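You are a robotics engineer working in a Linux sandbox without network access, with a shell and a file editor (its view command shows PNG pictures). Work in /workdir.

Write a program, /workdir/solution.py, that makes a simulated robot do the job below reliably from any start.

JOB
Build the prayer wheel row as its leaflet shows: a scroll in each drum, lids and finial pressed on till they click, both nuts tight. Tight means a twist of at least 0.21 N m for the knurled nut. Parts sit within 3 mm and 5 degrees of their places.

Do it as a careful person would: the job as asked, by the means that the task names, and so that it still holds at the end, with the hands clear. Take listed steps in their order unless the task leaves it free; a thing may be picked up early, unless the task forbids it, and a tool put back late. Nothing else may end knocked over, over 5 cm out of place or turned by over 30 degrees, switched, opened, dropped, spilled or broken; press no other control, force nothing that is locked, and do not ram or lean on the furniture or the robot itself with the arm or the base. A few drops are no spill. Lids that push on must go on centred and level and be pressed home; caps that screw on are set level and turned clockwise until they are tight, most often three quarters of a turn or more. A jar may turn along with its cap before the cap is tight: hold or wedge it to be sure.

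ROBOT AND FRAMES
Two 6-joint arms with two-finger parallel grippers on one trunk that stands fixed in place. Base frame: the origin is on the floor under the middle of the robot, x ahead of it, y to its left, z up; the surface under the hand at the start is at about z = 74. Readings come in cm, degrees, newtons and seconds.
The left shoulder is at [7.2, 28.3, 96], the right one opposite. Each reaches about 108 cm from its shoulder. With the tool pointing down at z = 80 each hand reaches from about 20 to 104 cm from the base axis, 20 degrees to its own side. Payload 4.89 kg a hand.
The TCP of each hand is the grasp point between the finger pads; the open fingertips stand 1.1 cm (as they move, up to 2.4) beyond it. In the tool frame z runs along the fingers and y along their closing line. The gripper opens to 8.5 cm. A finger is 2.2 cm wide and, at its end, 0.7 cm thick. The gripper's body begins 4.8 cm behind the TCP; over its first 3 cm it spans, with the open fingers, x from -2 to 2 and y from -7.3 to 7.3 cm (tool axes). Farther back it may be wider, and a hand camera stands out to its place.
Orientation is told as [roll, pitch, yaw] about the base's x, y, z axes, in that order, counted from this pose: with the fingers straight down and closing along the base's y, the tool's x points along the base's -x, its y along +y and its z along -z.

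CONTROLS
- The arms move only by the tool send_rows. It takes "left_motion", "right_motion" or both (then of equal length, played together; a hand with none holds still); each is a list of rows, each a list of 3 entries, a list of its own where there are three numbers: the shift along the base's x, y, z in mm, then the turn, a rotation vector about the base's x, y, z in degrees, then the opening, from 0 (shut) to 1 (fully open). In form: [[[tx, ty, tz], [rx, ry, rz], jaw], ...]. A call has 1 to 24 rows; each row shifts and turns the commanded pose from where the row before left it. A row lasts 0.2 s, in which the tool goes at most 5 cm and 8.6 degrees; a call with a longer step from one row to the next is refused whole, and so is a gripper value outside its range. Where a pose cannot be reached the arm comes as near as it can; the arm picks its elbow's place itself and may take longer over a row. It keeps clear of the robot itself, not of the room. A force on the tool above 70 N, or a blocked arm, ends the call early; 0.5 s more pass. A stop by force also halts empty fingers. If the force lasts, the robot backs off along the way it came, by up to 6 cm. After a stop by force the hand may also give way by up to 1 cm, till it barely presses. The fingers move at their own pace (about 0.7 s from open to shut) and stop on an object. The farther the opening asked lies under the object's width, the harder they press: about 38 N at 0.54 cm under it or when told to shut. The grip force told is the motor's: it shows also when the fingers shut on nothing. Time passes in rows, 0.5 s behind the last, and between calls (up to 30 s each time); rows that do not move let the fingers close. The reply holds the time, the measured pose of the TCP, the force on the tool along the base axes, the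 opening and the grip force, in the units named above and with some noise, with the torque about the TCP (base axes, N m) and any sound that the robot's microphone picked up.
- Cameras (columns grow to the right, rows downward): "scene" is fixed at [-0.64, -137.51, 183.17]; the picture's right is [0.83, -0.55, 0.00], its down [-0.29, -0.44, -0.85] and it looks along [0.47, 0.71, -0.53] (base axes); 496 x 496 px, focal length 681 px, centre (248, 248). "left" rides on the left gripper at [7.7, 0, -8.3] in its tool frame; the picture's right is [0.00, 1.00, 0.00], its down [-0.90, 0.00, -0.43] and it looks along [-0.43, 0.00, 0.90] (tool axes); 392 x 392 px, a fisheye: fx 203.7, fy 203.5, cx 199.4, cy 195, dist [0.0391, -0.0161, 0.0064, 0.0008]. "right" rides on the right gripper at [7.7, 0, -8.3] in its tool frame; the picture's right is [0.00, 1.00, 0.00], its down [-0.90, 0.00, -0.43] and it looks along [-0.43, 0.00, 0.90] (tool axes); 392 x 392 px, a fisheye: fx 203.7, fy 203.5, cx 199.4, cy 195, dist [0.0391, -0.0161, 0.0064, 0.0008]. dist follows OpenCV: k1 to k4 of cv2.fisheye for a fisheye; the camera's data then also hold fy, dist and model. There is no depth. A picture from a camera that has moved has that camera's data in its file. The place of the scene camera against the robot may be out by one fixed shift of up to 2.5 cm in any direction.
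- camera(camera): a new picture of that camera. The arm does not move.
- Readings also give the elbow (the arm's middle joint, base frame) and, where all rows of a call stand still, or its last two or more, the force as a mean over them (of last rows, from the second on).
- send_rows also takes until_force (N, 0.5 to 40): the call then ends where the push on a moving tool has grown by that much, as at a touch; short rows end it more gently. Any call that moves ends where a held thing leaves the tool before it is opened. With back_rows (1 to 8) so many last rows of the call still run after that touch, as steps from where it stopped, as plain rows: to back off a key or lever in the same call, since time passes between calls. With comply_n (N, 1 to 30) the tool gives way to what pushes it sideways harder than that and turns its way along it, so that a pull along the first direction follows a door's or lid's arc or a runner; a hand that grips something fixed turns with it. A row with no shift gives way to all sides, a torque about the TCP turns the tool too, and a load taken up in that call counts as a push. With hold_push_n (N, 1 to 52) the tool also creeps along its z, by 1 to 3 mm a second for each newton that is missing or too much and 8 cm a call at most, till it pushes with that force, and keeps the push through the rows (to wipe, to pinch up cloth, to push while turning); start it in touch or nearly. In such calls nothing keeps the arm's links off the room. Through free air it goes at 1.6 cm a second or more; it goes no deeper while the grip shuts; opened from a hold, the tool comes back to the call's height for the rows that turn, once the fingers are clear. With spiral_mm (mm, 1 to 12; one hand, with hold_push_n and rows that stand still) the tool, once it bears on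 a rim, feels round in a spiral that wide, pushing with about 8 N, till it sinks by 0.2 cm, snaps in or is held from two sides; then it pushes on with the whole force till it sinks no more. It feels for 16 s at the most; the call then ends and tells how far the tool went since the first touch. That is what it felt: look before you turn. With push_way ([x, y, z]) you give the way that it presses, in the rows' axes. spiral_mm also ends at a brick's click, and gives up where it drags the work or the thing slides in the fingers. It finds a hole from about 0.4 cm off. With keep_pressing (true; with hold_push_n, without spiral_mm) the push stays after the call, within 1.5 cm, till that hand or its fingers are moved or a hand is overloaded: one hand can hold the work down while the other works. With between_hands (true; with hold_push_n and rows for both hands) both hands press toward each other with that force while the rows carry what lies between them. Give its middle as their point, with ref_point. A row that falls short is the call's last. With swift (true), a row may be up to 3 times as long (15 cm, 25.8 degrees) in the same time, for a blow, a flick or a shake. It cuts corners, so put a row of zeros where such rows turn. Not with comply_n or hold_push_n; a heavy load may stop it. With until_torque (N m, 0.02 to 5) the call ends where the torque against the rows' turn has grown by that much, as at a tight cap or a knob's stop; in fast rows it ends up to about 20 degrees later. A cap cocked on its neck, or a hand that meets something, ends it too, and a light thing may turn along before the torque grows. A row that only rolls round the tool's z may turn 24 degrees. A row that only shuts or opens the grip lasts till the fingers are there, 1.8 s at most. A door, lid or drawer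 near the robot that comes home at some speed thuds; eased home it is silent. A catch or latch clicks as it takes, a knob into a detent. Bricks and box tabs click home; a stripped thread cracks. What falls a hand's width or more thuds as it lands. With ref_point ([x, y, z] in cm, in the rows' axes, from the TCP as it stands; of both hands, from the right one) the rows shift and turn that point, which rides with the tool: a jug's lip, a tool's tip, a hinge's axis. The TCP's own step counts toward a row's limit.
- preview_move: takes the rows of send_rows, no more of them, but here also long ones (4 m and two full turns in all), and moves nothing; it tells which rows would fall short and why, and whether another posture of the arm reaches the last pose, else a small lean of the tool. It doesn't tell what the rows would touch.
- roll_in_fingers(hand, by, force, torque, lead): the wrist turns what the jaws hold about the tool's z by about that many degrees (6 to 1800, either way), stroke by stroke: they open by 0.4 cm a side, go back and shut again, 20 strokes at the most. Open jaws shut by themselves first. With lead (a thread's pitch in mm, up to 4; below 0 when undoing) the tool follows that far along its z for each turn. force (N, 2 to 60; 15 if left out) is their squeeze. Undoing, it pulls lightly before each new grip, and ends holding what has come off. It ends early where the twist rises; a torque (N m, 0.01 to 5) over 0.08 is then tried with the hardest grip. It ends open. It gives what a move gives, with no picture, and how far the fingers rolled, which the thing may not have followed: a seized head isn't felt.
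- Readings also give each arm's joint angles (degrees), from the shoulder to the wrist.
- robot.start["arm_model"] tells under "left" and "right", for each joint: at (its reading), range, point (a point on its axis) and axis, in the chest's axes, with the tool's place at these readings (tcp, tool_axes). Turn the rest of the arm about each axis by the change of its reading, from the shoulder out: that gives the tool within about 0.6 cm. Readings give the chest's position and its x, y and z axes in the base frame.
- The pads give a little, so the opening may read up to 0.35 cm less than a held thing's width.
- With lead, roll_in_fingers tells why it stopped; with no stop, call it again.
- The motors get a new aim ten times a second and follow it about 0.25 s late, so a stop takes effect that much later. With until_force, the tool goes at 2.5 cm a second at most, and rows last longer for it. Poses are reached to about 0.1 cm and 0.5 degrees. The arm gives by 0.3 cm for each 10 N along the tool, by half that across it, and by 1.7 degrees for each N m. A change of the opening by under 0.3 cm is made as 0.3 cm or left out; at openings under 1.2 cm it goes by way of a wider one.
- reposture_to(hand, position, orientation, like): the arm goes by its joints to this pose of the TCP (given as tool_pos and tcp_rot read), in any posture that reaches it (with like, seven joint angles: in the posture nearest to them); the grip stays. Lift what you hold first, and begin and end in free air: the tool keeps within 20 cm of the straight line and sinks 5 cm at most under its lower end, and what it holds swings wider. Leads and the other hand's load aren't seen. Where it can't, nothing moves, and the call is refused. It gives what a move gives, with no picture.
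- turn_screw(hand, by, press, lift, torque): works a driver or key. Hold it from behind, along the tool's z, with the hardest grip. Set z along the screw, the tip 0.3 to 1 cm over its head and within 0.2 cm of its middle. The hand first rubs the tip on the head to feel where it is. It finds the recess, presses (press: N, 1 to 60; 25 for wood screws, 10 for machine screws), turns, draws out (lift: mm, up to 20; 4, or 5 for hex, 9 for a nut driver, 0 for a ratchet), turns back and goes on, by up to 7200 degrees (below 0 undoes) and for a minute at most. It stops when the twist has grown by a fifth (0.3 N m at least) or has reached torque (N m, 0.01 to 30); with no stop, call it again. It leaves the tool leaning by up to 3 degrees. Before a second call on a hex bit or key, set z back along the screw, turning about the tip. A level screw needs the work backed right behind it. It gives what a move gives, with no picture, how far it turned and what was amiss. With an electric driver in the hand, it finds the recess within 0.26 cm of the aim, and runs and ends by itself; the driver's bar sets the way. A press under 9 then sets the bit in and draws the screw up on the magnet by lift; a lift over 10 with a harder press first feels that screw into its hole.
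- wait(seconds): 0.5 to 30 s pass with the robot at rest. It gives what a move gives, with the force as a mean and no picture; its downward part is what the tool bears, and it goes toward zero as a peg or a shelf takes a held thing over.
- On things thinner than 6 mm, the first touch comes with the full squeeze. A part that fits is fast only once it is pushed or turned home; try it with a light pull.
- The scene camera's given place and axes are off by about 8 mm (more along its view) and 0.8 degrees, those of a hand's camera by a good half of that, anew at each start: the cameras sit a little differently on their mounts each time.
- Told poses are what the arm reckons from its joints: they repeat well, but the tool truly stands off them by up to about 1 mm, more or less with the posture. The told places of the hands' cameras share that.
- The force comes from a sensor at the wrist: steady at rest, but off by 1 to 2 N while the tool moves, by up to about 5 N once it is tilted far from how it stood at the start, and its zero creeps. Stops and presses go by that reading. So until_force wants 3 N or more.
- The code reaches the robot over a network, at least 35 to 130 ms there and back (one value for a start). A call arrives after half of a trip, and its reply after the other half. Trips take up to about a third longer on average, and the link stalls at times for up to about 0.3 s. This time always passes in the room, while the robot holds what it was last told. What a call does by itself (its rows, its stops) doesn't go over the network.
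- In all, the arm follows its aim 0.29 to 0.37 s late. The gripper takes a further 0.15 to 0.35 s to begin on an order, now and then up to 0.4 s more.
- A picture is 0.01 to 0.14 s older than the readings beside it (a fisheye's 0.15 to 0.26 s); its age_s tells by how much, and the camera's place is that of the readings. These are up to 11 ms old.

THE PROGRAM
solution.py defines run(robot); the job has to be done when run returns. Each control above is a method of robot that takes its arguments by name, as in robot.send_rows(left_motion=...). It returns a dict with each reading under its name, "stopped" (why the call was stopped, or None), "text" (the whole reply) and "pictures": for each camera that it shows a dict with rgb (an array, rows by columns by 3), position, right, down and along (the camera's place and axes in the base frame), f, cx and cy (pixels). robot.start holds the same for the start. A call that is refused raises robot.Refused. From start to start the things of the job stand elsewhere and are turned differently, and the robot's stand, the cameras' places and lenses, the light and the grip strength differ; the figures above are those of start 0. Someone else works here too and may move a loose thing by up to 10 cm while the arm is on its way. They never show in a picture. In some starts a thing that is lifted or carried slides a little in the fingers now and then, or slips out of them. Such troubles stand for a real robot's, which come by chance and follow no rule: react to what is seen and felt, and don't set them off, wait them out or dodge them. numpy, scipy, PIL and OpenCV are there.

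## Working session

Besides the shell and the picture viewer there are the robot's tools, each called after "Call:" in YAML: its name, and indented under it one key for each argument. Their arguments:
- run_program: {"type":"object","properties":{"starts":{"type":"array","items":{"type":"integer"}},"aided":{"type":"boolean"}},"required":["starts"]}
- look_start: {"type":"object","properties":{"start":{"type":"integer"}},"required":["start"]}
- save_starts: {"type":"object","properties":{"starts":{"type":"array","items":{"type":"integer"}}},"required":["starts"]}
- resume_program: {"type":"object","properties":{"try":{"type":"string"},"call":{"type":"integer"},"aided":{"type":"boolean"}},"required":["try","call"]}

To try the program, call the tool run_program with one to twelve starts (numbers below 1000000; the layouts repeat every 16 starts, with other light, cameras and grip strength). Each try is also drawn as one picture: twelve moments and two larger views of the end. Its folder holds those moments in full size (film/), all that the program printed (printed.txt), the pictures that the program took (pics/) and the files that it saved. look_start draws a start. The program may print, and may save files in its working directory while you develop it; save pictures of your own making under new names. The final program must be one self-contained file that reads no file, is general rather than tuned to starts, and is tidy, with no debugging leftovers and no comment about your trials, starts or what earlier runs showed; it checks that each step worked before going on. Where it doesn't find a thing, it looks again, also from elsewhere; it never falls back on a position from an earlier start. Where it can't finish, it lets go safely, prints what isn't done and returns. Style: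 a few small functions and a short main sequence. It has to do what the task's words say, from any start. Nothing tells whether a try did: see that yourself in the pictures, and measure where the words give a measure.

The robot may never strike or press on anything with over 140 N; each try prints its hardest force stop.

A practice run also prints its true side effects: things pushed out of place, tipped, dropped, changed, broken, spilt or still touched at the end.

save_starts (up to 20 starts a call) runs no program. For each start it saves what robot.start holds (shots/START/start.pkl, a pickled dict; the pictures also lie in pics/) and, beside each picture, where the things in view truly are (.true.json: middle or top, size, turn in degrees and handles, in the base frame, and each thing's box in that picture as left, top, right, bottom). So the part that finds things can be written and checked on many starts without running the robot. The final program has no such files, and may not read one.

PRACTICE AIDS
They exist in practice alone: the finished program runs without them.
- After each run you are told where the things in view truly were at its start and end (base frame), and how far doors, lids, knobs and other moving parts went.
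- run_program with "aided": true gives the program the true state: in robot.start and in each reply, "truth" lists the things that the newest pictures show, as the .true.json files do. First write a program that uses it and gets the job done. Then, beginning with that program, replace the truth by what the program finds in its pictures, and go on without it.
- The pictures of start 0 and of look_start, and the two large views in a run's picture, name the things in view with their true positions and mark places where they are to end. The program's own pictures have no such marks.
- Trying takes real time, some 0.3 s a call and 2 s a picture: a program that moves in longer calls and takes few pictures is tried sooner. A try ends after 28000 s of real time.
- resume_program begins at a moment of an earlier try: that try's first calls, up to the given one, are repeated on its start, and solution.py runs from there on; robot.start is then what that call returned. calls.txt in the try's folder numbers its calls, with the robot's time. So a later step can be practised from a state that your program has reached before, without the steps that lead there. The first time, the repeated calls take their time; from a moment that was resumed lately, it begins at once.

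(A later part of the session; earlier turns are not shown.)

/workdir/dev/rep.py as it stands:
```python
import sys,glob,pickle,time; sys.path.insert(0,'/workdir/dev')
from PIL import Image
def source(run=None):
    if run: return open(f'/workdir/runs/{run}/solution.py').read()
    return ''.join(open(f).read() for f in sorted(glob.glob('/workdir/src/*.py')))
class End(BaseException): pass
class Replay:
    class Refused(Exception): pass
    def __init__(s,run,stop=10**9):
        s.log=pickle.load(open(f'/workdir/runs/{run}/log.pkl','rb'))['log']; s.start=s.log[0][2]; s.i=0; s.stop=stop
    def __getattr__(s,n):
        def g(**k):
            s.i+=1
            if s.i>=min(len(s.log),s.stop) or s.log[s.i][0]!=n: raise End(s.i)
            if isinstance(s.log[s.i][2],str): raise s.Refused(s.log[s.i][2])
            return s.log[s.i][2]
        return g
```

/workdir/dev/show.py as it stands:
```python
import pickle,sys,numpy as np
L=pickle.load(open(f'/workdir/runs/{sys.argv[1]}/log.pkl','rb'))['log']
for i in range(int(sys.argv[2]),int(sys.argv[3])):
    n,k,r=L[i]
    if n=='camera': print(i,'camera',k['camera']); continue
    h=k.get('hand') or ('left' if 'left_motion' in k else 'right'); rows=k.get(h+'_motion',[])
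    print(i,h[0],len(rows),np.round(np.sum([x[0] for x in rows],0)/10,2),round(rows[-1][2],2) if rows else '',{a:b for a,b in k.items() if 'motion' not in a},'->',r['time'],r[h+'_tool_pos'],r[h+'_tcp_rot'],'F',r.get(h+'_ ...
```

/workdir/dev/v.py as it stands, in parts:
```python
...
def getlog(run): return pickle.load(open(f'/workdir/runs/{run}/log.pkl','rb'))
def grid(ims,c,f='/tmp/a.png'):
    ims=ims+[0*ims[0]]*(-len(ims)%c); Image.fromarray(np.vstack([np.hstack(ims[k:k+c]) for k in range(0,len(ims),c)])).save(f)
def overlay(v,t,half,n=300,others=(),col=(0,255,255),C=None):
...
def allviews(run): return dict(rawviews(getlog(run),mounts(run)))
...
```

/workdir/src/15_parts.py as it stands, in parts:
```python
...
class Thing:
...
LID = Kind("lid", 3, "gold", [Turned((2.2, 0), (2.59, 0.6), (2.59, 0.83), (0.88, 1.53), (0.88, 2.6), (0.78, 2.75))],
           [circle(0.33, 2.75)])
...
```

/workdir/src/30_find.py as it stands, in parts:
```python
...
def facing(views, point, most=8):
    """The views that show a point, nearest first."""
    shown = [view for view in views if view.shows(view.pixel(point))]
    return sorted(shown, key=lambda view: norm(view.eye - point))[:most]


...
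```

```bash
cd /workdir; for i in 0 6 7 9; do echo "== $i"; grep -v '^ \|^Trace\|^<run\|^~' runs/018_start$i/trace.txt | grep -A1 -B1 '!!\|g0.00' | cut -c1-330; done; ls runs/018_start2; tail -3 runs/018_start2/calls.txt; cat runs/018_start2/printed.txt
```

```text
== 0
#88 collar r lean8 (75,-16)->-7.0 look(.00,.02) g2.79 p(.04,-.03)s42 t(.11,.02)s32 b(.04,-.13)0.1ds26 v6.26 c(-.03)s34l81 
#108 drum l lean0 (56,32)->7.0 look(.00,.19) !! the drum is not where it was; trying again !! stock 16/16 base (82.96,-2.08) 90.0 
#138 drum l lean0 (61,41)->7.0 look(-.11,.07) g4.99 p(.02,.10)s39 t(.01,-.10)s40 b(-.11,.10)s31 T3.59 c(-.26)s21l57 
--
#280 lid r lean8 (94,-12)->-7.0 look(.07,.05) g1.76 p(.07,-.02)s44 t(-.08,.02)s41 b(.05,-.16)0.2ds29 T8.30 g1.72 push20@86.48 push35@86.11 <snap> c(.19)s34l72 
#308 lid l lean24 (102,22)->0 look(-.01,.04) g1.72 p(-.07,.07)s33 <stopped in row 5 (left hand): the held thing left the tool; the commanded pose is now the > !! the left arm was stopped on its way; trying again !! stock 8/8 base (82.95,-2.00) 90.0 
#358 lid l lean24 (102,22)->0 !! the lid is not where it was; trying again !! stock 7/8 base (82.95,-2.00) 90.0 
end t=925.9 calls=402 cpu=37 
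== 6
#195 scroll l lean24 (105,34)->-7.0 look(-.02,.08) g3.43 p(-.07,.05)s29 t(.05,.01)s35 b(.02,.26)0.2ds31 v6.53 c(.00)s0l31 
#215 lid l lean8 (78,39)->7.0 look(-.00,.01) g1.89 p(-.03,.05)s36 <stopped in row 4 (left hand): the held thing left the tool; the commanded pose is now the > !! the left arm was stopped on its way; trying again !! stock 9/10 base (82.95,-11.83) 89.9 
#262 lid l lean8 (81,23)->7.0 look(.02,.01) g1.71 p(-.02,.06)s38 t(.01,-.03)s39 b(-.08,-.06)0.4ds28 T8.96 SPIRAL(-.08,-.15,.01) v8.32 g1.75 push20@86.52 push35@86.23 <snap> c(-.14)s15l47 
== 7
#85 collar l lean0 (66,-3)->7.0 look(.02,-.09) g2.76 p(-.09,.02)s33 t(.00,-.02)s31 b(.01,-.01)0.1ds26 T12.06 SPIRAL(.00,.13,.00) T5.07 c(.09)s16l72 
#103 collar r lean0 (64,-11)->-7.0 look(.01,.05) g2.81 p(.04,.08)s34 <stopped in row 5 (right hand): the held thing left the tool; the commanded pose is now the> !! the right arm was stopped on its way; trying again !! stock 17/17 base (83.06,2.94) 90.2 
#135 collar r lean0 (65,-10)->-7.0 look(-.02,.08) g2.76 p(-.02,.09)s41 t(.02,-.05)s35 b(.02,.21)0.1ds29 v6.27 c(-.03)s24l82 
--
#282 lid l lean0 (81,24)->0 look(-.08,-.00) g1.88 p(-.07,-.03)s33 t(-.04,.00)s30 b(.11,.17)0.8ds29 T11.58 SPIRAL(.10,-.09,-3.19) v8.32 g1.84 push20@86.31 <snap> c(.32)s28l50 
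#308 lid l lean32 (109,30)->-7.0 look(-.01,-.08) g1.73 p(.03,.03)s22 t(-.44,-.05)s28 !! the lid has slid in the fingers; trying again !! T-0.02 look(-.08,-.04) 
#325 lid l lean32 (109,30)->-7.0 look(-.03,-.04) g1.73 p(-.02,.01)s19 t(-.26,.17)s18 !! the lid has slid in the fingers; trying again !! T0.01 look(-.01,-.05) 
#342 lid l lean32 (109,30)->-7.0 look(-.01,-.00) g1.73 p(-.05,-.01)s23 <thud> <stopped in row 6 (left hand): the held thing left the tool; the commanded pose is now the > !! the left arm was stopped on its way; trying again !! stock 7/8 base (83.15,3.22) 89.5 
end t=869.6 calls=390 cpu=31 
== 9
#159 drum l lean8 (79,17)->7.0 look(.01,.04) g5.04 p(.04,.14)s37 t(.08,.03)s39 b(.09,-.06)0.4ds29 T3.61 c(-.00)s28l55 
#179 scroll l lean8 (75,38)->7.0 look(-.05,-.00) g3.60 p(-.02,.09)s38 <thud> <stopped in row 4 (left hand): the held thing left the tool; the commanded pose is now the > !! the left arm was stopped on its way; trying again !! stock 13/13 base (82.99,-11.87) 90.0 
#206 scroll l lean8 (77,41)->7.0 !! the scroll is not where it was; trying again !! stock 13/13 base (82.99,-11.87) 90.0 
#229 scroll l lean8 (77,41)->7.0 !! the scroll is not where it was; trying again !! stock 13/13 base (82.99,-11.87) 90.0 
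#252 scroll l lean8 (77,41)->7.0 !! the scroll is not where it was; trying again !! stock 13/13 base (82.99,-11.87) 90.0 
#275 scroll l lean8 (77,41)->7.0 look(-.09,.18) !! the scroll is not where it was; trying again !! stock 13/13 base (82.99,-11.87) 90.0 
#305 scroll l lean8 (78,41)->7.0 look(-.11,.04) look(-.05,.21) 
calls.txt
film
film.png
pics
printed.txt
solution.py
161 357.4 s send_rows
162 362.8 s send_rows
163 362.8 s camera
```

```bash
cd /workdir; cat runs/018_start1/trace.txt | cut -c1-330; for i in 3 4; do grep '!!' runs/018_start$i/trace.txt| cut -c1-330; done
```

```text
stock 19/19 base (82.94,8.17) 90.1 
#51 collar l lean0 (78,29)->0 look(.05,.03) g2.81 p(-.00,.16)s31 t(.03,.00)s38 b(.10,.02)0.1ds28 v6.23 c(-.08)s17l80 
#71 collar l lean0 (70,-2)->7.0 look(.08,-.02) g2.60 p(.01,.15)s41 t(.03,.02)s31 b(-.03,.01)0.1ds26 v6.23 c(.19)s20l75 
#88 collar l lean16 (96,8)->-7.0 look(.07,.00) g2.76 p(-.03,.10)s32 t(-.01,.04)s36 b(.03,-.02)s27 v6.22 c(-.01)s27l84 
#105 drum l lean0 (59,15)->0 look(-.16,-.09) g5.04 p(-.04,.13)s26 t(.08,-.01)s27 b(-.03,-.05)s27 T3.57 c(-.05)s24l68 
#122 drum l lean0 (93,44)->7.0 look(-.10,.01) g5.00 p(.03,.12)s28 t(.08,.06)s28 b(.01,.03)0.4ds25 T3.60 c(-.06)s24l56 
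#139 drum l lean0 (94,23)->-7.0 look(-.00,.02) !! the drum is not where it was; trying again !! stock 14/14 base (83.02,8.16) 90.4 
#166 drum l lean8 (95,15)->-7.0 look(.01,.07) g5.04 p(-.01,.07)s14 t(.03,.10)s24 b(.02,.00)0.4ds29 T3.62 c(-.14)s25l66 
#186 scroll l lean0 (68,39)->0 look(-.07,.05) g3.76 p(-.05,.16)s34 t(.10,-.02)s36 b(-.04,.00)0.1ds26 v6.76 c(.00)s0l18 
#203 scroll l lean0 (86,29)->7.0 look(.03,.06) g3.48 p(-.01,.15)s31 t(.11,-.02)s36 b(-.02,.01)s24 v6.69 c(.00)s0l25 
#220 scroll l lean40 (111,45)->None look(.05,.04) g3.48 p(-.06,.01)s16 T-0.00 look(.16,.17) 
#236 scroll l lean0 (61,-2)->-7.0 look(-.06,-.03) g3.48 p(-.04,.13)s28 t(.06,.01)s40 b(.04,.01)0.1ds30 v6.49 c(.00)s0l32 
#253 lid l lean0 (75,60)->7.0 look(.02,-.02) g1.88 p(-.03,.18)s34 t(.09,-.05)s39 b(-.05,-.02)0.1ds26 T10.76 SPIRAL(-.10,.03,-.08) v8.21 g1.76 push20@86.25 <snap> c(-.00)s28l59 
#279 lid l lean0 (85,63)->0 look(-.02,.00) g1.84 p(-.06,.17)s33 t(.12,-.06)s33 b(.02,.11)s32 T8.33 g1.72 push20@86.32 push35@86.09 <snap> c(.22)s32l55 
#304 lid l lean0 (95,32)->-7.0 look(.05,.01) g1.76 p(-.00,.18)s37 t(.05,-.01)s36 b(.02,.03)s30 v8.31 g1.72 push20@86.24 <snap> c(.12)s34l65 
#328 post r lean0 (86,-24)->-12.8 look(-.04,.02) g2.44 p(-.05,.03)s32 t(-.03,.13)s28 b(-.14,-.14)0.1ds31 T2.41 c(-.23)s27l38 
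#349 post r lean32 (97,-4)->12.8 look(-.07,-.05) g2.60 p(-.00,-.03)s30 t(-.06,.11)s24 b(-.06,-.05)s37 T2.34 c(-.11)s31l78 
#367 beam l lean0 (64,-22)->0 look(.16,.19) g2.81 p(.02,.16)s41 t(.17,-.08)s37 b(.01,.11)0.4ds32 T12.71 SPIRAL(.18,-.10,-1.35) T11.41 c(-.03)s10l48 
#388 nut r lean0 (68,-31)->-12.8 look(.05,-.04) g2.92 p(-.03,.01)s22 t(-.06,.10)s25 b(.03,-.19)0.1ds24 T13.77 SPIRAL(-.02,-.17,-.10) v13.28 roll720@89.60 roll720@89.52 roll720@89.24 roll16@89.25[o the torque asked for] c(.00)s19l71 
#413 nut r lean0 (93,-20)->None look(-.02,.02) g2.88 p(-.09,-.00)s24 T0.01 look(-.11,.01) 
#427 nut l lean0 (58,1)->12.8 look(.16,.12) 
#432 nut l lean0 (58,1)->12.8 look(-.04,-.02) g2.68 p(-.02,.09)s21 t(-.01,.09)s25 b(.06,.09)0.4ds28 T13.41 roll720@89.78 roll720@89.51 roll720@89.34 roll0@89.34[o the torque asked for] c(-.49)s10l62 
#452 roof r lean16 (79,-43)->0 look(-.04,.06) g1.59 p(.05,.06)s26 t(-.12,.07)s26 b(-.47,-.18)1.3ds27 T13.57 SPIRAL(.31,.00,-.79) T12.80 c(.43)s11l49 
#474 finial l lean28 (65,10)->0 look(.05,-.09) g1.76 p(-.02,.05)s24 t(-.06,-.00)s17 b(.38,.16)1.0ds29 T16.55 g1.76 push20@92.87 push35@91.43 push50@91.42 !! no click from the finial !! c(.36)s15l57 
end t=1494.0 calls=507 cpu=35 
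#458 finial l lean28 (55,1)->0 look(-.06,.03) g1.76 p(.01,-.03)s32 t(.02,.03)s27 b(-.27,-.16)0.9ds29 T16.96 SPIRAL(.17,.09,-.04) v16.54 g1.89 push20@92.41 push35@91.38 push50@91.37 !! no click from the finial !! c(.60)s29l65 
#438 finial r lean28 (98,-28)->0 look(.11,.07) g1.76 p(.03,-.03)s21 t(-.01,.25)s21 !! the finial has slid in the fingers; trying again !! T1.06 look(.01,-.10) 
#457 finial r lean28 (98,-28)->0 look(.02,.01) g1.76 p(.01,-.06)s23 t(-.02,.28)s24 !! the finial has slid in the fingers; trying again !! T1.07 look(.05,.01) 
```

```bash
cd /workdir; dmesg 2>/dev/null | tail -3; for i in 1 3 4 5 10 11 15; do grep -h 'finial\|roof' runs/018_start$i/trace.txt | grep -v None | cut -c1-250 | sed "s/^/$i /"; done; cd dev; cat > /tmp/g.py <<'E'
import sys; sys.path.insert(0,'/workdir/dev')
from v import *
ims=[]
for run,lo,p in (('018_start0',312,(102,22,75)),('018_start6',220,(84.1,35.1,75)),('018_start7',346,(109.6,31.6,75)),('018_start9',183,(77.5,41.6,75.7))):
    V=allviews(run); vs=facing([v for k,v in V.items() if k>lo+3],np.array(p),4)
    for v in vs: ims.append(overlay(v,None,18 if run[-1]=='0' else 9,380,col=None,C=np.array(p,float)))
grid(ims,4)
E
python /tmp/g.py
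```

```text
1 #452 roof r lean16 (79,-43)->0 look(-.04,.06) g1.59 p(.05,.06)s26 t(-.12,.07)s26 b(-.47,-.18)1.3ds27 T13.57 SPIRAL(.31,.00,-.79) T12.80 c(.43)s11l49 
1 #474 finial l lean28 (65,10)->0 look(.05,-.09) g1.76 p(-.02,.05)s24 t(-.06,-.00)s17 b(.38,.16)1.0ds29 T16.55 g1.76 push20@92.87 push35@91.43 push50@91.42 !! no click from the finial !! c(.36)s15l57 
3 #436 roof r lean0 (88,-30)->0 look(.04,-.02) g1.60 p(-.03,.10)s33 t(-.18,-.12)s30 b(.30,.11)0.3ds21 T13.59 SPIRAL(-.29,-.08,-.82) T12.75 c(-.02)s10l39 
3 #458 finial l lean28 (55,1)->0 look(-.06,.03) g1.76 p(.01,-.03)s32 t(.02,.03)s27 b(-.27,-.16)0.9ds29 T16.96 SPIRAL(.17,.09,-.04) v16.54 g1.89 push20@92.41 push35@91.38 push50@91.37 !! no click from the finial !! c(.60)s29l65 
4 #417 roof r lean0 (80,-35)->0 look(-.05,.07) g1.60 p(.03,-.07)s27 t(-.05,-.02)s31 b(.13,-.19)0.2ds26 T13.30 SPIRAL(-.05,-.14,-.01) T12.76 c(-.13)s18l58 
4 #438 finial r lean28 (98,-28)->0 look(.11,.07) g1.76 p(.03,-.03)s21 t(-.01,.25)s21 !! the finial has slid in the fingers; trying again !! T1.06 look(.01,-.10) 
4 #457 finial r lean28 (98,-28)->0 look(.02,.01) g1.76 p(.01,-.06)s23 t(-.02,.28)s24 !! the finial has slid in the fingers; trying again !! T1.07 look(.05,.01) 
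4 #476 finial r lean28 (98,-28)->0 look(-.01,-.02) g1.76 p(-.01,-.04)s19 t(-.01,.20)s25 b(.08,-.11)0.2ds31 T16.69 g1.87 push20@92.98 push35@91.58 <snap> c(.07)s23l75 
5 #412 roof r lean16 (82,-26)->0 look(.02,-.04) g1.60 p(.01,-.04)s39 t(.01,.10)s40 b(-.09,.08)0.1ds34 T12.77 c(-.07)s33l64 
5 #432 finial r lean28 (55,7)->0 look(-.08,.00) g1.77 p(.05,.01)s38 t(-.05,.03)s30 b(.03,-.08)0.1ds39 T16.64 g1.87 push20@92.73 <snap> c(-.03)s21l67 
10 #426 roof r lean0 (78,-41)->0 look(-.04,-.01) g1.59 p(.03,-.02)s29 t(.16,.11)s26 b(-.13,.00)0.4ds27 T13.26 SPIRAL(-.21,-.08,-.01) T12.76 c(.06)s26l66 
10 #445 finial l lean28 (49,-1)->0 look(-.11,.08) g1.77 p(-.04,.08)s31 t(-.02,-.12)s25 b(.08,-.04)0.3ds34 T16.56 g1.89 push20@92.95 push35@91.44 <snap> c(.01)s28l67 
11 #438 roof r lean16 (87,-34)->0 look(-.00,.13) g1.60 p(.01,.06)s16 t(.05,.10)s21 b(-.30,-.19)1.0ds37 T13.40 SPIRAL(.07,.05,-.55) T12.82 c(-.22)s13l27 
11 #457 finial r lean28 (66,-23)->0 look(-.02,.02) g1.76 p(-.04,.01)s25 t(-.04,-.09)s28 b(.11,.11)1.2ds36 T16.68 g1.89 push20@92.53 push35@91.55 <snap> c(.26)s13l47 
15 #368 roof r lean0 (65,-74)->0 look(-.10,.08) g1.59 p(.03,-.07)s30 t(.04,.21)s29 b(.22,-.05)0.6ds25 T13.60 SPIRAL(-.30,-.06,-.78) T12.78 c(.16)s12l45 
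15 #387 finial r lean20 (51,-40)->0 look(-.04,.04) g1.76 p(-.07,.02)s20 t(.01,.09)s21 b(-.24,.08)0.9ds21 T16.73 g1.80 push20@92.71 push35@91.50 <snap> c(.43)s16l60 
```

View /tmp/a.png

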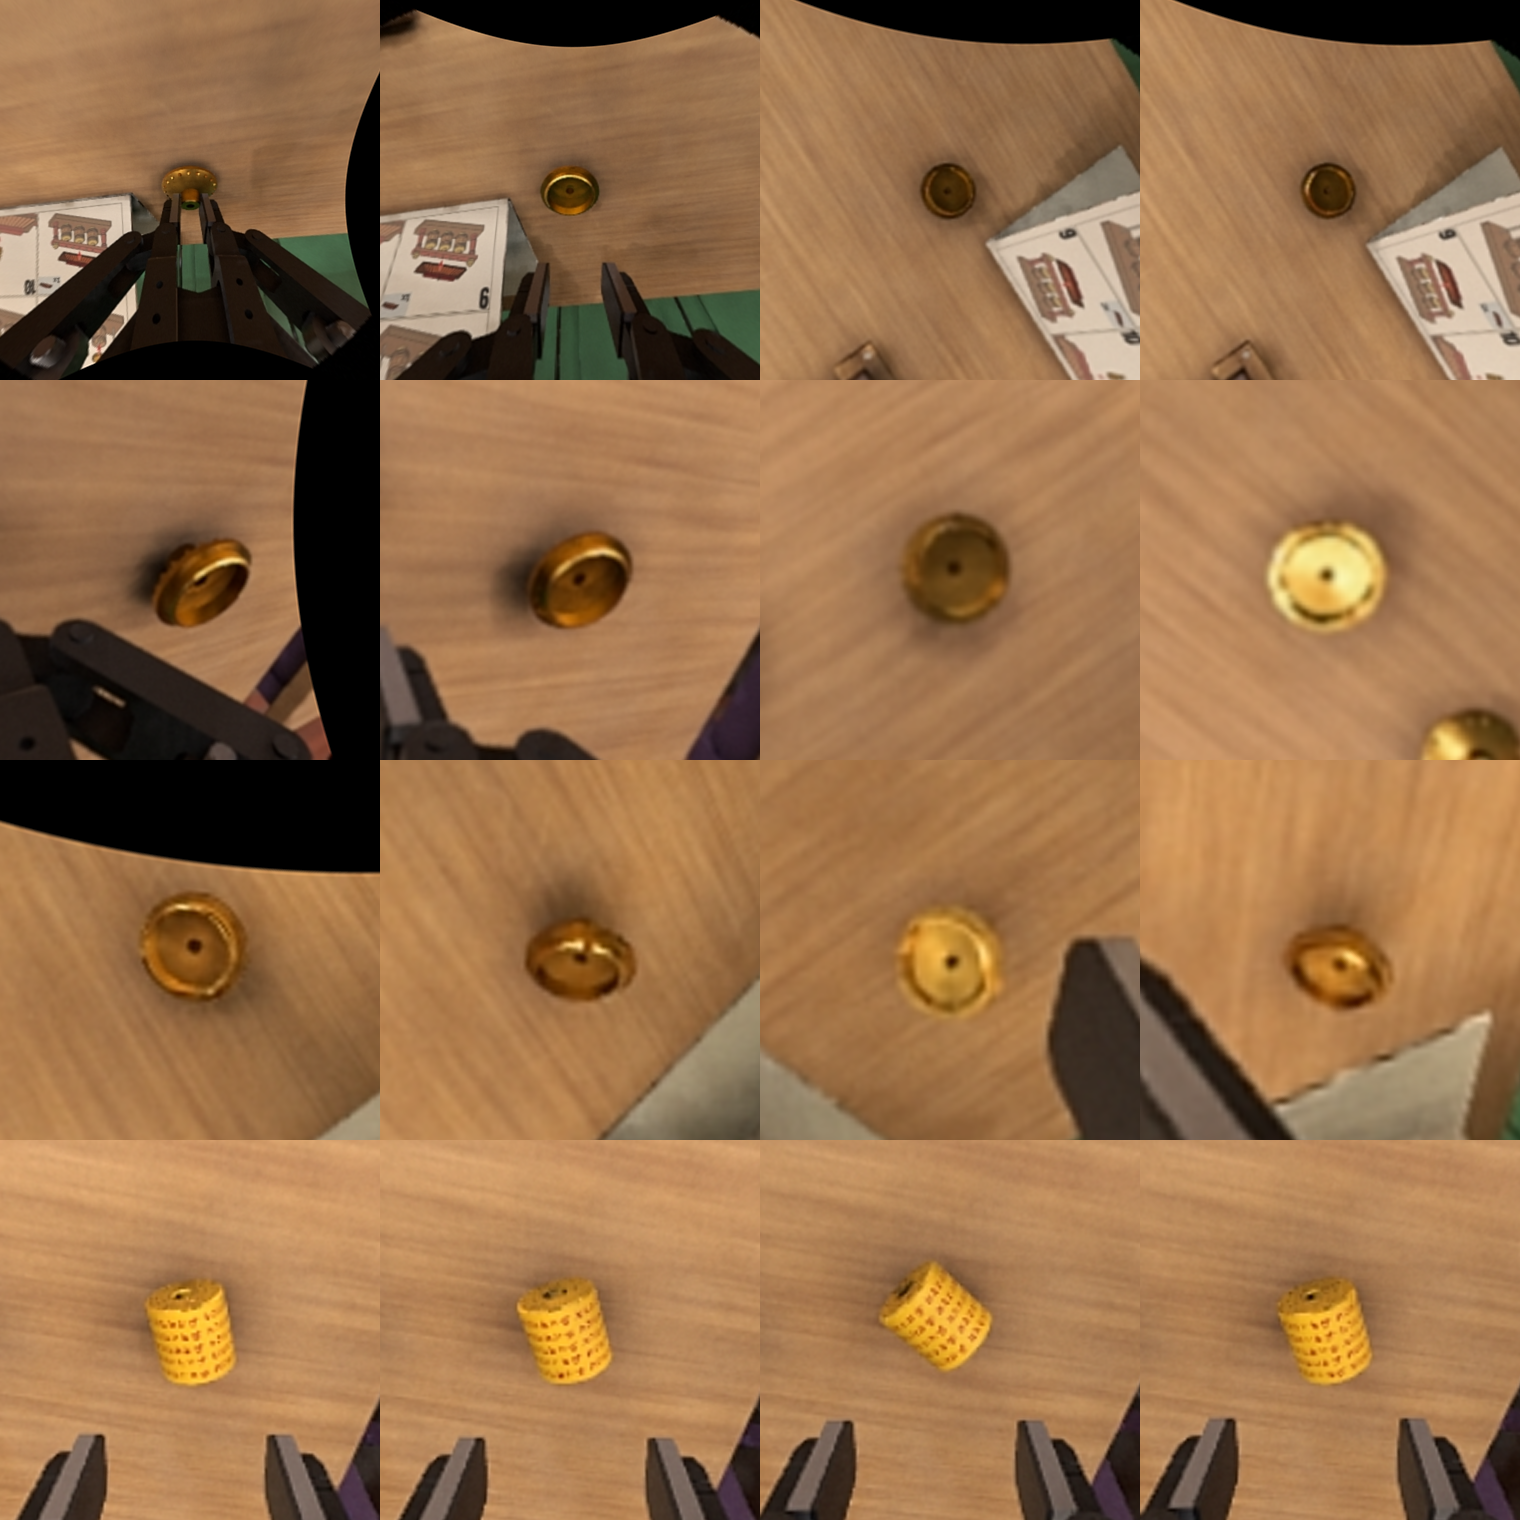

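```bash
cd /workdir; for k in drum post beam; do grep -h "^#[0-9]* $k" runs/018*/trace.txt | grep -v None | grep -o '[Tv][0-9.]* c(' | tr -d 'c(\n'; echo; done; for k in collar drum scroll lid post beam nut; do echo -n "$k: "; grep -h "^#[0-9]* $k" runs/018*/trace.txt | grep -o ' t([^,]*' | tr -d 't(\n'; echo; done; cd dev; python show.py 018_start7 345 351;  python show.py 018_start9 186 191 ; cat > /tmp/g.py <<'E'
import sys; sys.path.insert(0,'/workdir/dev')
from v import *
ims=[]
V=allviews('018_start7'); F=getlog('018_start7')['fits']
for i,who,name,a,b in F:
    if name=='lid' and i>305 : ims.append(overlay(V[i-1],Thing(LID,b),5,380))
grid(ims,5)
E
python /tmp/g.py
```

```text
T3.59 T3.60 T3.56 T3.57 T3.60 T3.62 T3.61 T3.59 T3.60 T3.62 T3.64 T3.61 T3.58 T3.65 T3.60 T3.60 T3.60 T3.60 T3.62 T3.59 T3.61 v3.59 v3.59 T3.60 T3.57 T3.58 T3.61 T3.67 T3.62 T3.68 T3.61 T3.67 T3.61 
T2.41 T2.34 T2.41 T2.40 T2.37 T2.35 T2.37 v2.37 T2.33 T2.42 T2.38 T2.41 T2.40 T2.42 
T11.41 T11.38 T11.36 T11.42 T11.27 T11.39 T11.40 
collar:  .01 .01 .11 .03 .03 -.01 .01 .02 -.09 -.04 .04 .02 .00 -.05 .04 -.03 .03 -.00 -.02 .04 .00 .03 .03 .04 .21 -.03 .06 -.05 .00 .02 -.01 .11 .08
drum:  .01 -.01 -.02 .08 .08 .03 .05 .01 .02 .08 .09 .07 .02 .08 .08 .03 -.05 .03 -.01 -.00 -.11 .06 .05 .02 .02 .01 .04 .01 -.03 -.20 .01 .01 .08
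scroll:  -.03 .03 .07 .10 .11 .06 -.00 -.03 -.08 .08 .05 -.01 -.00 .03 .01 .04 -.04 -.06 -.04 -.01 -.15 .04 -.05 .03 -.03 -.03 .05 .02 .05 -.06
lid:  .01 -.08 .09 .12 .05 -.02 .03 .02 .04 -.01 -.01 .04 .03 -.03 .05 -.01 .04 .01 -.04 -.05 .03 -.06 .03 .01 .04 -.08 -.04 -.44 -.26
post:  -.03 -.06 .07 .06 .02 -.06 .08 -.05 -.05 .02 .14 -.14 .06 -.01
beam:  .17 .14 -.01 .06 -.13 .10 .03
nut:  -.06 -.01 .04 .02 -.02 -.01 .00 -.02 .00 .01 .03 -.12 .00 -.04
345 l 24 [ 0.    0.   -5.81] 0.36 {'until_force': 6} -> 775.3 [108.12, 30.48, 78.56] [0.2, -32.0, -10.3] F [-0.5, -0.6, -0.8] 3.04  
346 l 2 [ 0.    0.   -0.24] 0.36 {'until_force': 6} -> 776.4 [108.13, 30.48, 78.29] [0.2, -32.0, -10.3] F [-0.6, -0.5, -1.0] 3.04  
347 l 3 [0. 0. 0.] 0 {} -> 778.4 [108.12, 30.49, 78.31] [-0.2, -32.4, -10.1] F [-0.68, -0.41, -0.67] 1.73  
348 camera left
349 l 5 [0. 0. 7.] 0 {} -> 780.1 [108.13, 30.49, 85.3] [-0.2, -31.8, -10.1] F [-0.62, -0.41, -1.54] 1.73  
350 l 19 [-25.77 -33.98   6.71] 0 {} -> 782.2 [102.0, 23.3, 95.39] [-0.3, -32.1, -11.6] F [-0.6, -0.1, -1.0] 0.0 thud ng left the tool; the commanded pose is now the measured one
186 l 5 [0. 0. 7.] 0.37 {} -> 419.2 [74.51, 37.71, 86.04] [-0.1, -8.1, 10.2] F [-1.01, 0.23, -0.09] 3.6  
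187 l 19 [  8.39 -42.61   6.71] 0.37 {} -> 420.5 [74.99, 35.09, 96.05] [0.3, -7.5, 6.7] F [-1.0, 0.4, -0.3] 3.08 thud ng left the tool; the commanded pose is now the measured one
188 l 15 [  2.34 -34.51   5.95] 1.0 {} -> 424.1 [77.25, 0.6, 101.96] [0.0, -0.2, 0.1] F [-0.75, -0.7, 1.06] 8.52  
189 camera left
190 l 13 [ 0.08 29.98  0.04] 1.0 {} -> 427.4 [77.39, 30.53, 102.04] [-0.1, 0.2, -0.1] F [-0.72, -0.03, 1.13] 8.52  
```

View /tmp/a.png

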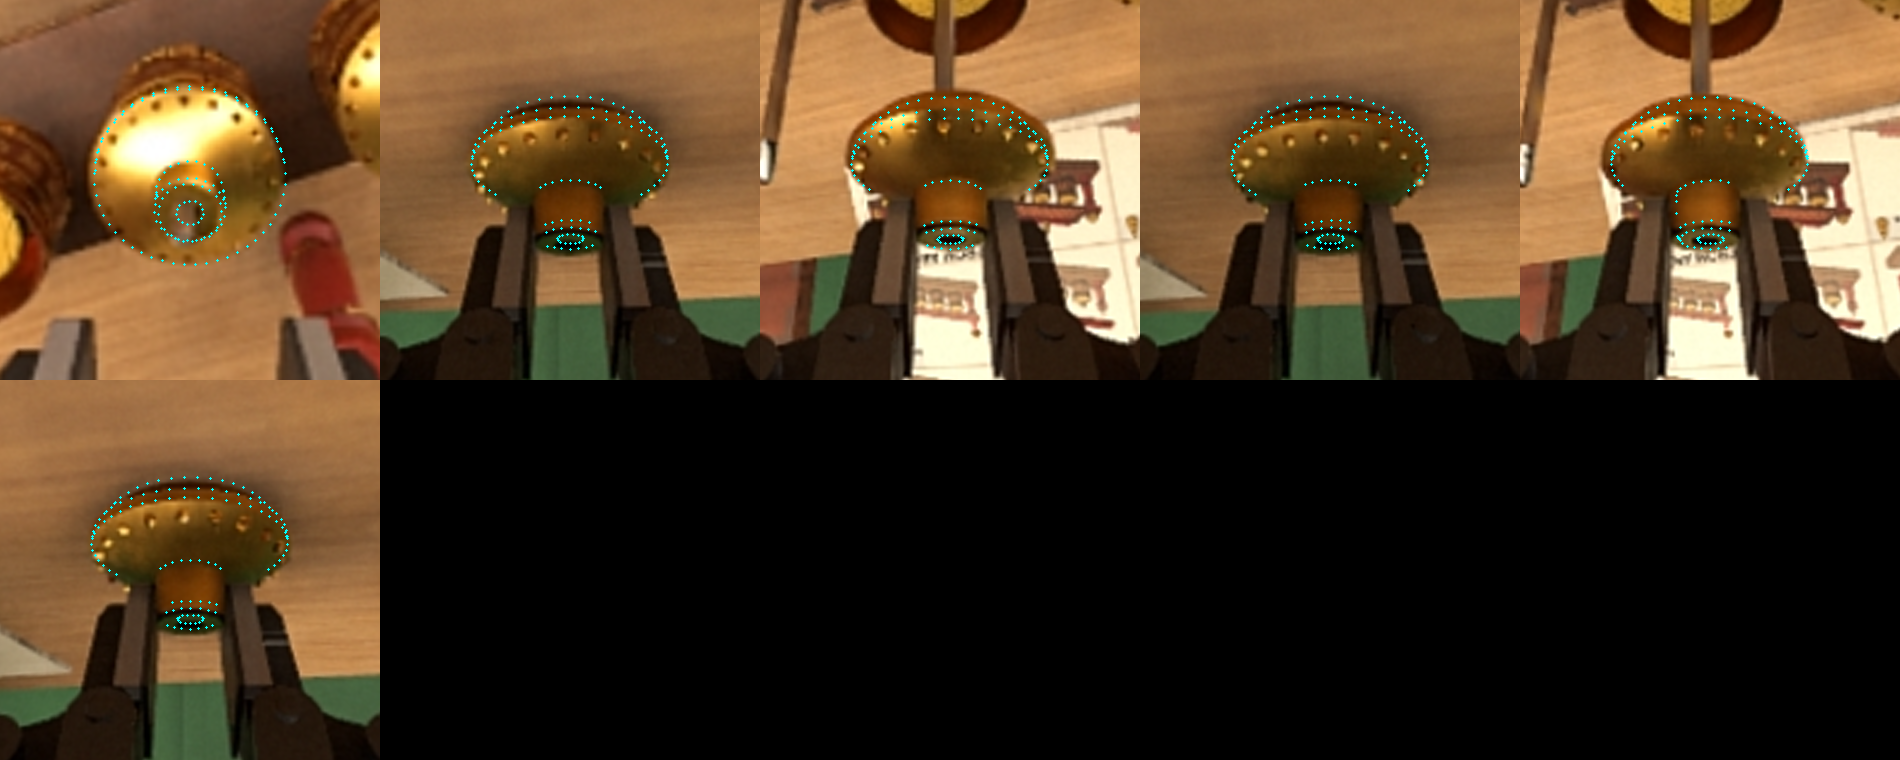

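```bash
cd /workdir && ls && wc -l src/*.py && cat src/10_head.py src/15_parts.py src/17_steps.py
```

```text
build.sh
dev
pics
runs
shots
solution.py
src
start0
   93 src/10_head.py
  179 src/15_parts.py
   26 src/17_steps.py
  139 src/20_view.py
  172 src/30_find.py
  150 src/50_arm.py
  149 src/60_plan.py
   90 src/70_bench.py
  213 src/80_job.py
 1211 total
"""Builds the prayer wheel row in the order of its leaflet.

Lengths are in cm and angles in degrees.  A pose is a 4 x 4 matrix in the base frame; a part's own
frame has its origin under its middle, z along its bore and x along its length.
"""
import copy
import itertools
from dataclasses import dataclass, field, replace
from functools import cache, cached_property

import cv2
import numpy as np
from scipy.ndimage import binary_erosion
from scipy.optimize import least_squares
from scipy.spatial import cKDTree
from scipy.spatial.distance import cdist
from scipy.spatial.transform import Rotation

TABLE = 74.0
X, Y, Z = np.eye(3)
DOWN = np.diag([-1.0, 1.0, -1.0])
STILL = ((0, 0, 0), (0, 0, 0))


class Trouble(Exception):
    """A step did not work."""


# ---------------------------------------------------------------- geometry

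def norm(v):
    return np.linalg.norm(v, axis=-1)


def unit(v):
    return v / (norm(v)[..., None] + 1e-12)


def spin(axis, degrees):
    return Rotation.from_rotvec(axis * degrees, degrees=True).as_matrix()


def pose_at(point, turn=np.eye(3)):
    pose = np.eye(4)
    pose[:3, :3], pose[:3, 3] = turn, point
    return pose


def shifted(pose, shift):
    return pose_at(pose[:3, 3] + shift, pose[:3, :3])


def apply(pose, points):
    return np.asarray(points) @ pose[:3, :3].T + pose[:3, 3]


def difference(start, end):
    """The shift and the rotation vector from one pose to another."""
    turn = Rotation.from_matrix(end[:3, :3] @ start[:3, :3].T)
    return end[:3, 3] - start[:3, 3], turn.as_rotvec(degrees=True)


def heading(v):
    return np.degrees(np.arctan2(v[1], v[0]))


def tilt(pose):
    return np.degrees(np.arccos(np.clip(pose[2, 2], -1, 1)))


def tool_turn(yaw, pitch=0, roll=0):
    """The fingers straight down, pitched about their closing line, rolled across it, and yawed."""
    return spin(Z, yaw) @ spin(X, roll) @ spin(Y, pitch) @ DOWN


def fingertips(opening):
    """How far the fingertips stand beyond the TCP."""
    return 2.35 - 1.25 * (max(opening - 2, 0) / 6.5) ** 2


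def hand_balls(opening):
    """Balls (x, y, z, radius) in the tool frame that stand for the gripper and its camera."""
    y, z = opening / 2, fingertips(opening)
    finger = [(x, y + 0.35, z - back, 0.45) for x in (-0.7, 0, 0.7) for back in (0.45, 1.1, 1.8, 2.5)]
    for side in (-1, 1):
        finger += [(0.5 * side, y + 0.9, z - 3.7, 0.9), (0.5 * side, y + 2.3, z - 5.1, 1.0),
                   (side, y + 0.9, z - 5.2, 1.0), (0.5 * side, y / 2 + 4, -5.5, 1.2),
                   (0.5 * side, 5.8, -7.0, 1.2), (0, 2.4 + side, -7.0, 2.1)]
    body = [(0, 0, -7, 2.1), (0, 0, -11.5, 4.2), (0, 0, -15, 4.2), (0, 0, -19, 4.2),
            (-5, 0, -12.5, 2.8), (8.4, 0, -9.7, 2.8)]
    return np.vstack([finger, np.multiply(finger, (1, -1, 1, 1)), body])




# ---------------------------------------------------------------- the kit

def line_edges(ends, spacing=0.3):
    """Rows of (point, tangent) along straight lines."""
    rows = [np.zeros((0, 6))]
    for a, b in ends:
        count = int(np.clip(norm(b - a) / spacing, 1, 40))
        shares = (np.arange(count)[:, None] + 0.5) / count
        rows.append(np.hstack([a + shares * (b - a), np.tile(unit(b - a), (count, 1))]))
    return np.vstack(rows)


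def circle(radius, height, at=0):
    """Rows of (point, tangent) round a level circle."""
    angles = np.linspace(0, 2 * np.pi, int(10 + 16 * radius), endpoint=False)
    out = np.column_stack([np.cos(angles), np.sin(angles), 0 * angles])
    return np.hstack([radius * out + (at, 0, height), np.cross(Z, out)])


def bounding_box(rims):
    points = np.vstack(rims)[:, :3]
    return np.array([points.min(0), points.max(0)])


class Turned:
    """A solid of revolution, given by (radius, height) pairs, standing at some x."""

    def __init__(self, *profile, at=0):
        self.radii, self.heights = np.array(profile, float).T
        self.foot = X * at
        self.rims = [circle(radius, height, at) for radius, height in profile]
        self.box = bounding_box(self.rims)

    def moved(self, along, up):
        return Turned(*zip(self.radii, self.heights + up), at=self.foot[0] + along)

    def contains(self, points, margin):
        radius = np.interp(points[..., 2], self.heights, self.radii, -9, -9)
        return norm((points - self.foot)[..., :2]) < radius + margin

    def edges(self, eye):
        eye, ends = eye - self.foot, []
        for (r0, h0), (r1, h1) in itertools.pairwise(zip(self.radii, self.heights)):
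            cosine = (r0 + (r1 - r0) / (h1 - h0) * (eye[2] - h0)) / (norm(eye[:2]) + 1e-6)
            if abs(cosine) < 1:
                for angle in np.arctan2(eye[1], eye[0]) + np.arccos(cosine) * np.array([1, -1]):
                    out = np.array([np.cos(angle), np.sin(angle), 0])
                    ends.append((self.foot + r0 * out + h0 * Z, self.foot + r1 * out + h1 * Z))
        return np.vstack(self.rims + [line_edges(ends)])


class Block:
    """A solid with rectangular sections, given by (half length, half width, height)."""

    def __init__(self, *sections):
        self.lengths, self.widths, self.heights = np.array(sections, float).T
        corners = np.array(sections)[:, None] * [(1, 1, 1), (-1, 1, 1), (-1, -1, 1), (1, -1, 1)]
        self.rims = [line_edges(zip(rim, np.roll(rim, 1, 0))) for rim in corners]
        self.box = bounding_box(self.rims)
        self.ribs = line_edges(zip(corners[:-1].reshape(-1, 3), corners[1:].reshape(-1, 3)))

    def moved(self, along, up):
        return Block(*zip(self.lengths, self.widths, self.heights + up))

    def contains(self, points, margin):
        x, y, z = np.moveaxis(points, -1, 0)
        length, width = (np.interp(z, self.heights, half, -9, -9) for half in (self.lengths, self.widths))
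        return (np.abs(x) < length + margin) & (np.abs(y) < width + margin)

    def edges(self, eye):
        return np.vstack(self.rims + [self.ribs])


@dataclass(eq=False)
class Kind:
    """A kind of part: its looks, and how it rests on the table."""
    name: str
    count: int
    colour: str
    solids: list
    holes: list
    likeness: float = 0.52
    rest: np.ndarray = field(default_factory=lambda: np.eye(4))

    @cached_property
    def hull(self):
        return np.vstack([rim[:, :3] for solid in self.solids for rim in solid.rims])

    @cached_property
    def skin(self):
        """Points all over the surface."""
        points = [self.hull]
        for solid in self.solids:
            cells = np.stack(np.meshgrid(*(np.linspace(a, b, int((b - a) / 0.4) + 2) for a, b in solid.box.T)), -1)
            inside = solid.contains(cells, 0.01)
            points.append(cells[inside & ~binary_erosion(inside)])
        return np.vstack(points)

    @cached_property
    def size(self):
        """Half length, half width and height."""
        return np.abs(self.hull).max(0)

    @property
    def round(self):
        return isinstance(self.solids[0], Turned)

    def joined(self, part, along, up):
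        return replace(self, solids=self.solids + [solid.moved(along, up) for solid in part.solids])


@dataclass(eq=False)
class Thing:
    kind: Kind
    pose: np.ndarray

    @property
    def point(self):
        return self.pose[:3, 3]

    @cached_property
    def middle(self):
        return apply(self.pose, self.kind.solids[0].box.mean(0))

    def meets(self, others):
        return any(other.contains(self.middle, 0.7) or self.contains(other.middle, 0.7)
                   or norm(other.middle - self.middle) < 2.2 for other in others)

    def own(self, points):
        return (points - self.point) @ self.pose[:3, :3]

    def contains(self, points, margin=0):
        return np.any([solid.contains(self.own(points), margin) for solid in self.kind.solids], 0)

    def hides(self, points, eye):
        """Which of the points lie behind this thing or inside it."""
        starts, rays = self.own(points), unit(self.own(eye) - self.own(points))
        hidden = np.zeros(len(points), bool)
        for solid in self.kind.solids:
            bounds = (solid.box[:, None] - starts) / (rays + 1e-9)
            enter, leave = np.maximum(bounds.min(0).max(1), 0.12), bounds.max(0).min(1)
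            hit = enter < leave
            if hit.any():
                along = np.linspace(enter[hit], leave[hit], 20)[..., None]
                hidden[hit] |= solid.contains(starts[hit] + rays[hit] * along, -0.02).any(0)
        return hidden

    def edges(self, eye):
        """Points and tangents of the edges that show from the eye."""
        rows = np.vstack([solid.edges(self.own(eye)) for solid in self.kind.solids] + self.kind.holes)
        points, tangents = apply(self.pose, rows[:, :3]), rows[:, 3:] @ self.pose[:3, :3].T
        shown = ~self.hides(points, eye)
        return points[shown], tangents[shown]


INNER, OUTER = (0, 7.0, -7.0), (12.8, -12.8)

BASE = Kind("base", 1, "dark", [Block((14.9, 4.17, 1.15), (14.9, 4.17, 2.39))]
            + [Turned((0.29, 2.4), (0.29, 12.0), at=x) for x in INNER]
            + [Turned((0.29, 2.4), (0.29, 13.6), at=x) for x in OUTER], [], 0.3)
CLEAT = Kind("cleat", 4, "wood", [Block((2.25, 1.9, 0), (2.25, 1.9, 1.15))], [])
LEAFLET = Kind("leaflet", 1, "white", [Block((21.3, 11, 0), (21.3, 0.2, 28))], [], 0.3)
COLLAR = Kind("collar", 3, "gold", [Turned((1.35, 0), (1.35, 0.68), (1.1, 1.18))], [circle(0.33, 1.18)])
DRUM = Kind("drum", 3, "red", [Turned((2.32, 0), (2.48, 0.12), (2.48, 5.18))], [])
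SCROLL = Kind("scroll", 3, "gold", [Turned((1.78, 0), (1.78, 3.78))], [circle(0.4, 3.78)])
LID = Kind("lid", 3, "gold", [Turned((2.2, 0), (2.59, 0.6), (2.59, 0.83), (0.88, 1.53), (0.88, 2.6), (0.78, 2.75))],
           [circle(0.33, 2.75)])
POST = Kind("post", 2, "red", [Turned((1.3, 0), (1.3, 1), (1.07, 1.2), (1.07, 7.8), (1.3, 8), (1.3, 9))],
            [circle(0.33, 9)])
BEAM = Kind("beam", 1, "red", [Block((14.8, 1.4, 0), (14.8, 1.4, 1.4))], [circle(0.32, 1.4, x) for x in INNER + OUTER])
NUT = Kind("nut", 2, "gold", [Turned((1.4, 0), (1.4, 1.05), (0.72, 1.45), (0.42, 2.25), (0.1, 2.5))], [])
ROOF = Kind("roof", 1, "red", [Block((10.28, 3.3, 0), (10.28, 3.3, 0.76), (7, 0.8, 2.33), (7, 0.8, 3.3)),
                               Turned((0.3, 3.3), (0.3, 4.4))], [], 0.4)
FINIAL = Kind("finial", 1, "gold", [Turned((0.77, 0), (0.87, 0.15), (0.87, 1.15), (0.45, 1.45), (0.72, 1.92),
                                           (0.35, 2.3), (0.47, 2.6), (0.02, 3.5))], [],
              rest=pose_at(Z * 1.05, spin(Y, 100)))
KIT = (BEAM, ROOF, DRUM, POST, LID, SCROLL, COLLAR, NUT, FINIAL)


@dataclass
class Step:
    """A step of the leaflet.  Heights are those of the part's foot over the table."""
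    kind: Kind
    places: tuple   # along the base
    tip: float      # where it meets the rod, pegs or pin
    stop: float     # how far down the hand takes it
    seat: float     # where it ends
    width: float    # between the pads
    bite: float     # how near to its foot the fingertips come
    jaw: float = 0  # the opening asked for to grip it
    leans: tuple = (0, 8, 16, 24, 32)  # of the hand that puts it on, the best first
    press: float = None  # the bite for pressing it home, if it clicks


STEPS = (Step(COLLAR, INNER, 12.2, 6.2, 2.4, 2.7, 0.17),
         Step(DRUM, INNER, 12.2, 3.6, 3.6, 4.95, 3.2, jaw=0.5),
         Step(SCROLL, INNER, 12.2, 6.6, 4.2, 3.55, 2.6, jaw=0.37),
         Step(LID, INNER, 12.2, 8.5, 8.2, 1.8, 1.7, press=1.7),
         Step(POST, OUTER, 13.8, 2.4, 2.4, 2.5, 6.15),
         Step(BEAM, (0,), 13.8, 11.4, 11.4, 2.8, 0.27),
         Step(NUT, OUTER, 13.8, 13.4, 12.8, 2.7, 0.2, leans=(0,)),
         Step(ROOF, (0,), 13.6, 12.8, 12.8, 1.6, 2.55),
         Step(FINIAL, (0,), 17.2, 16.7, 16.1, 1.7, -0.35, leans=(72, 80, 64), press=0.3))
```

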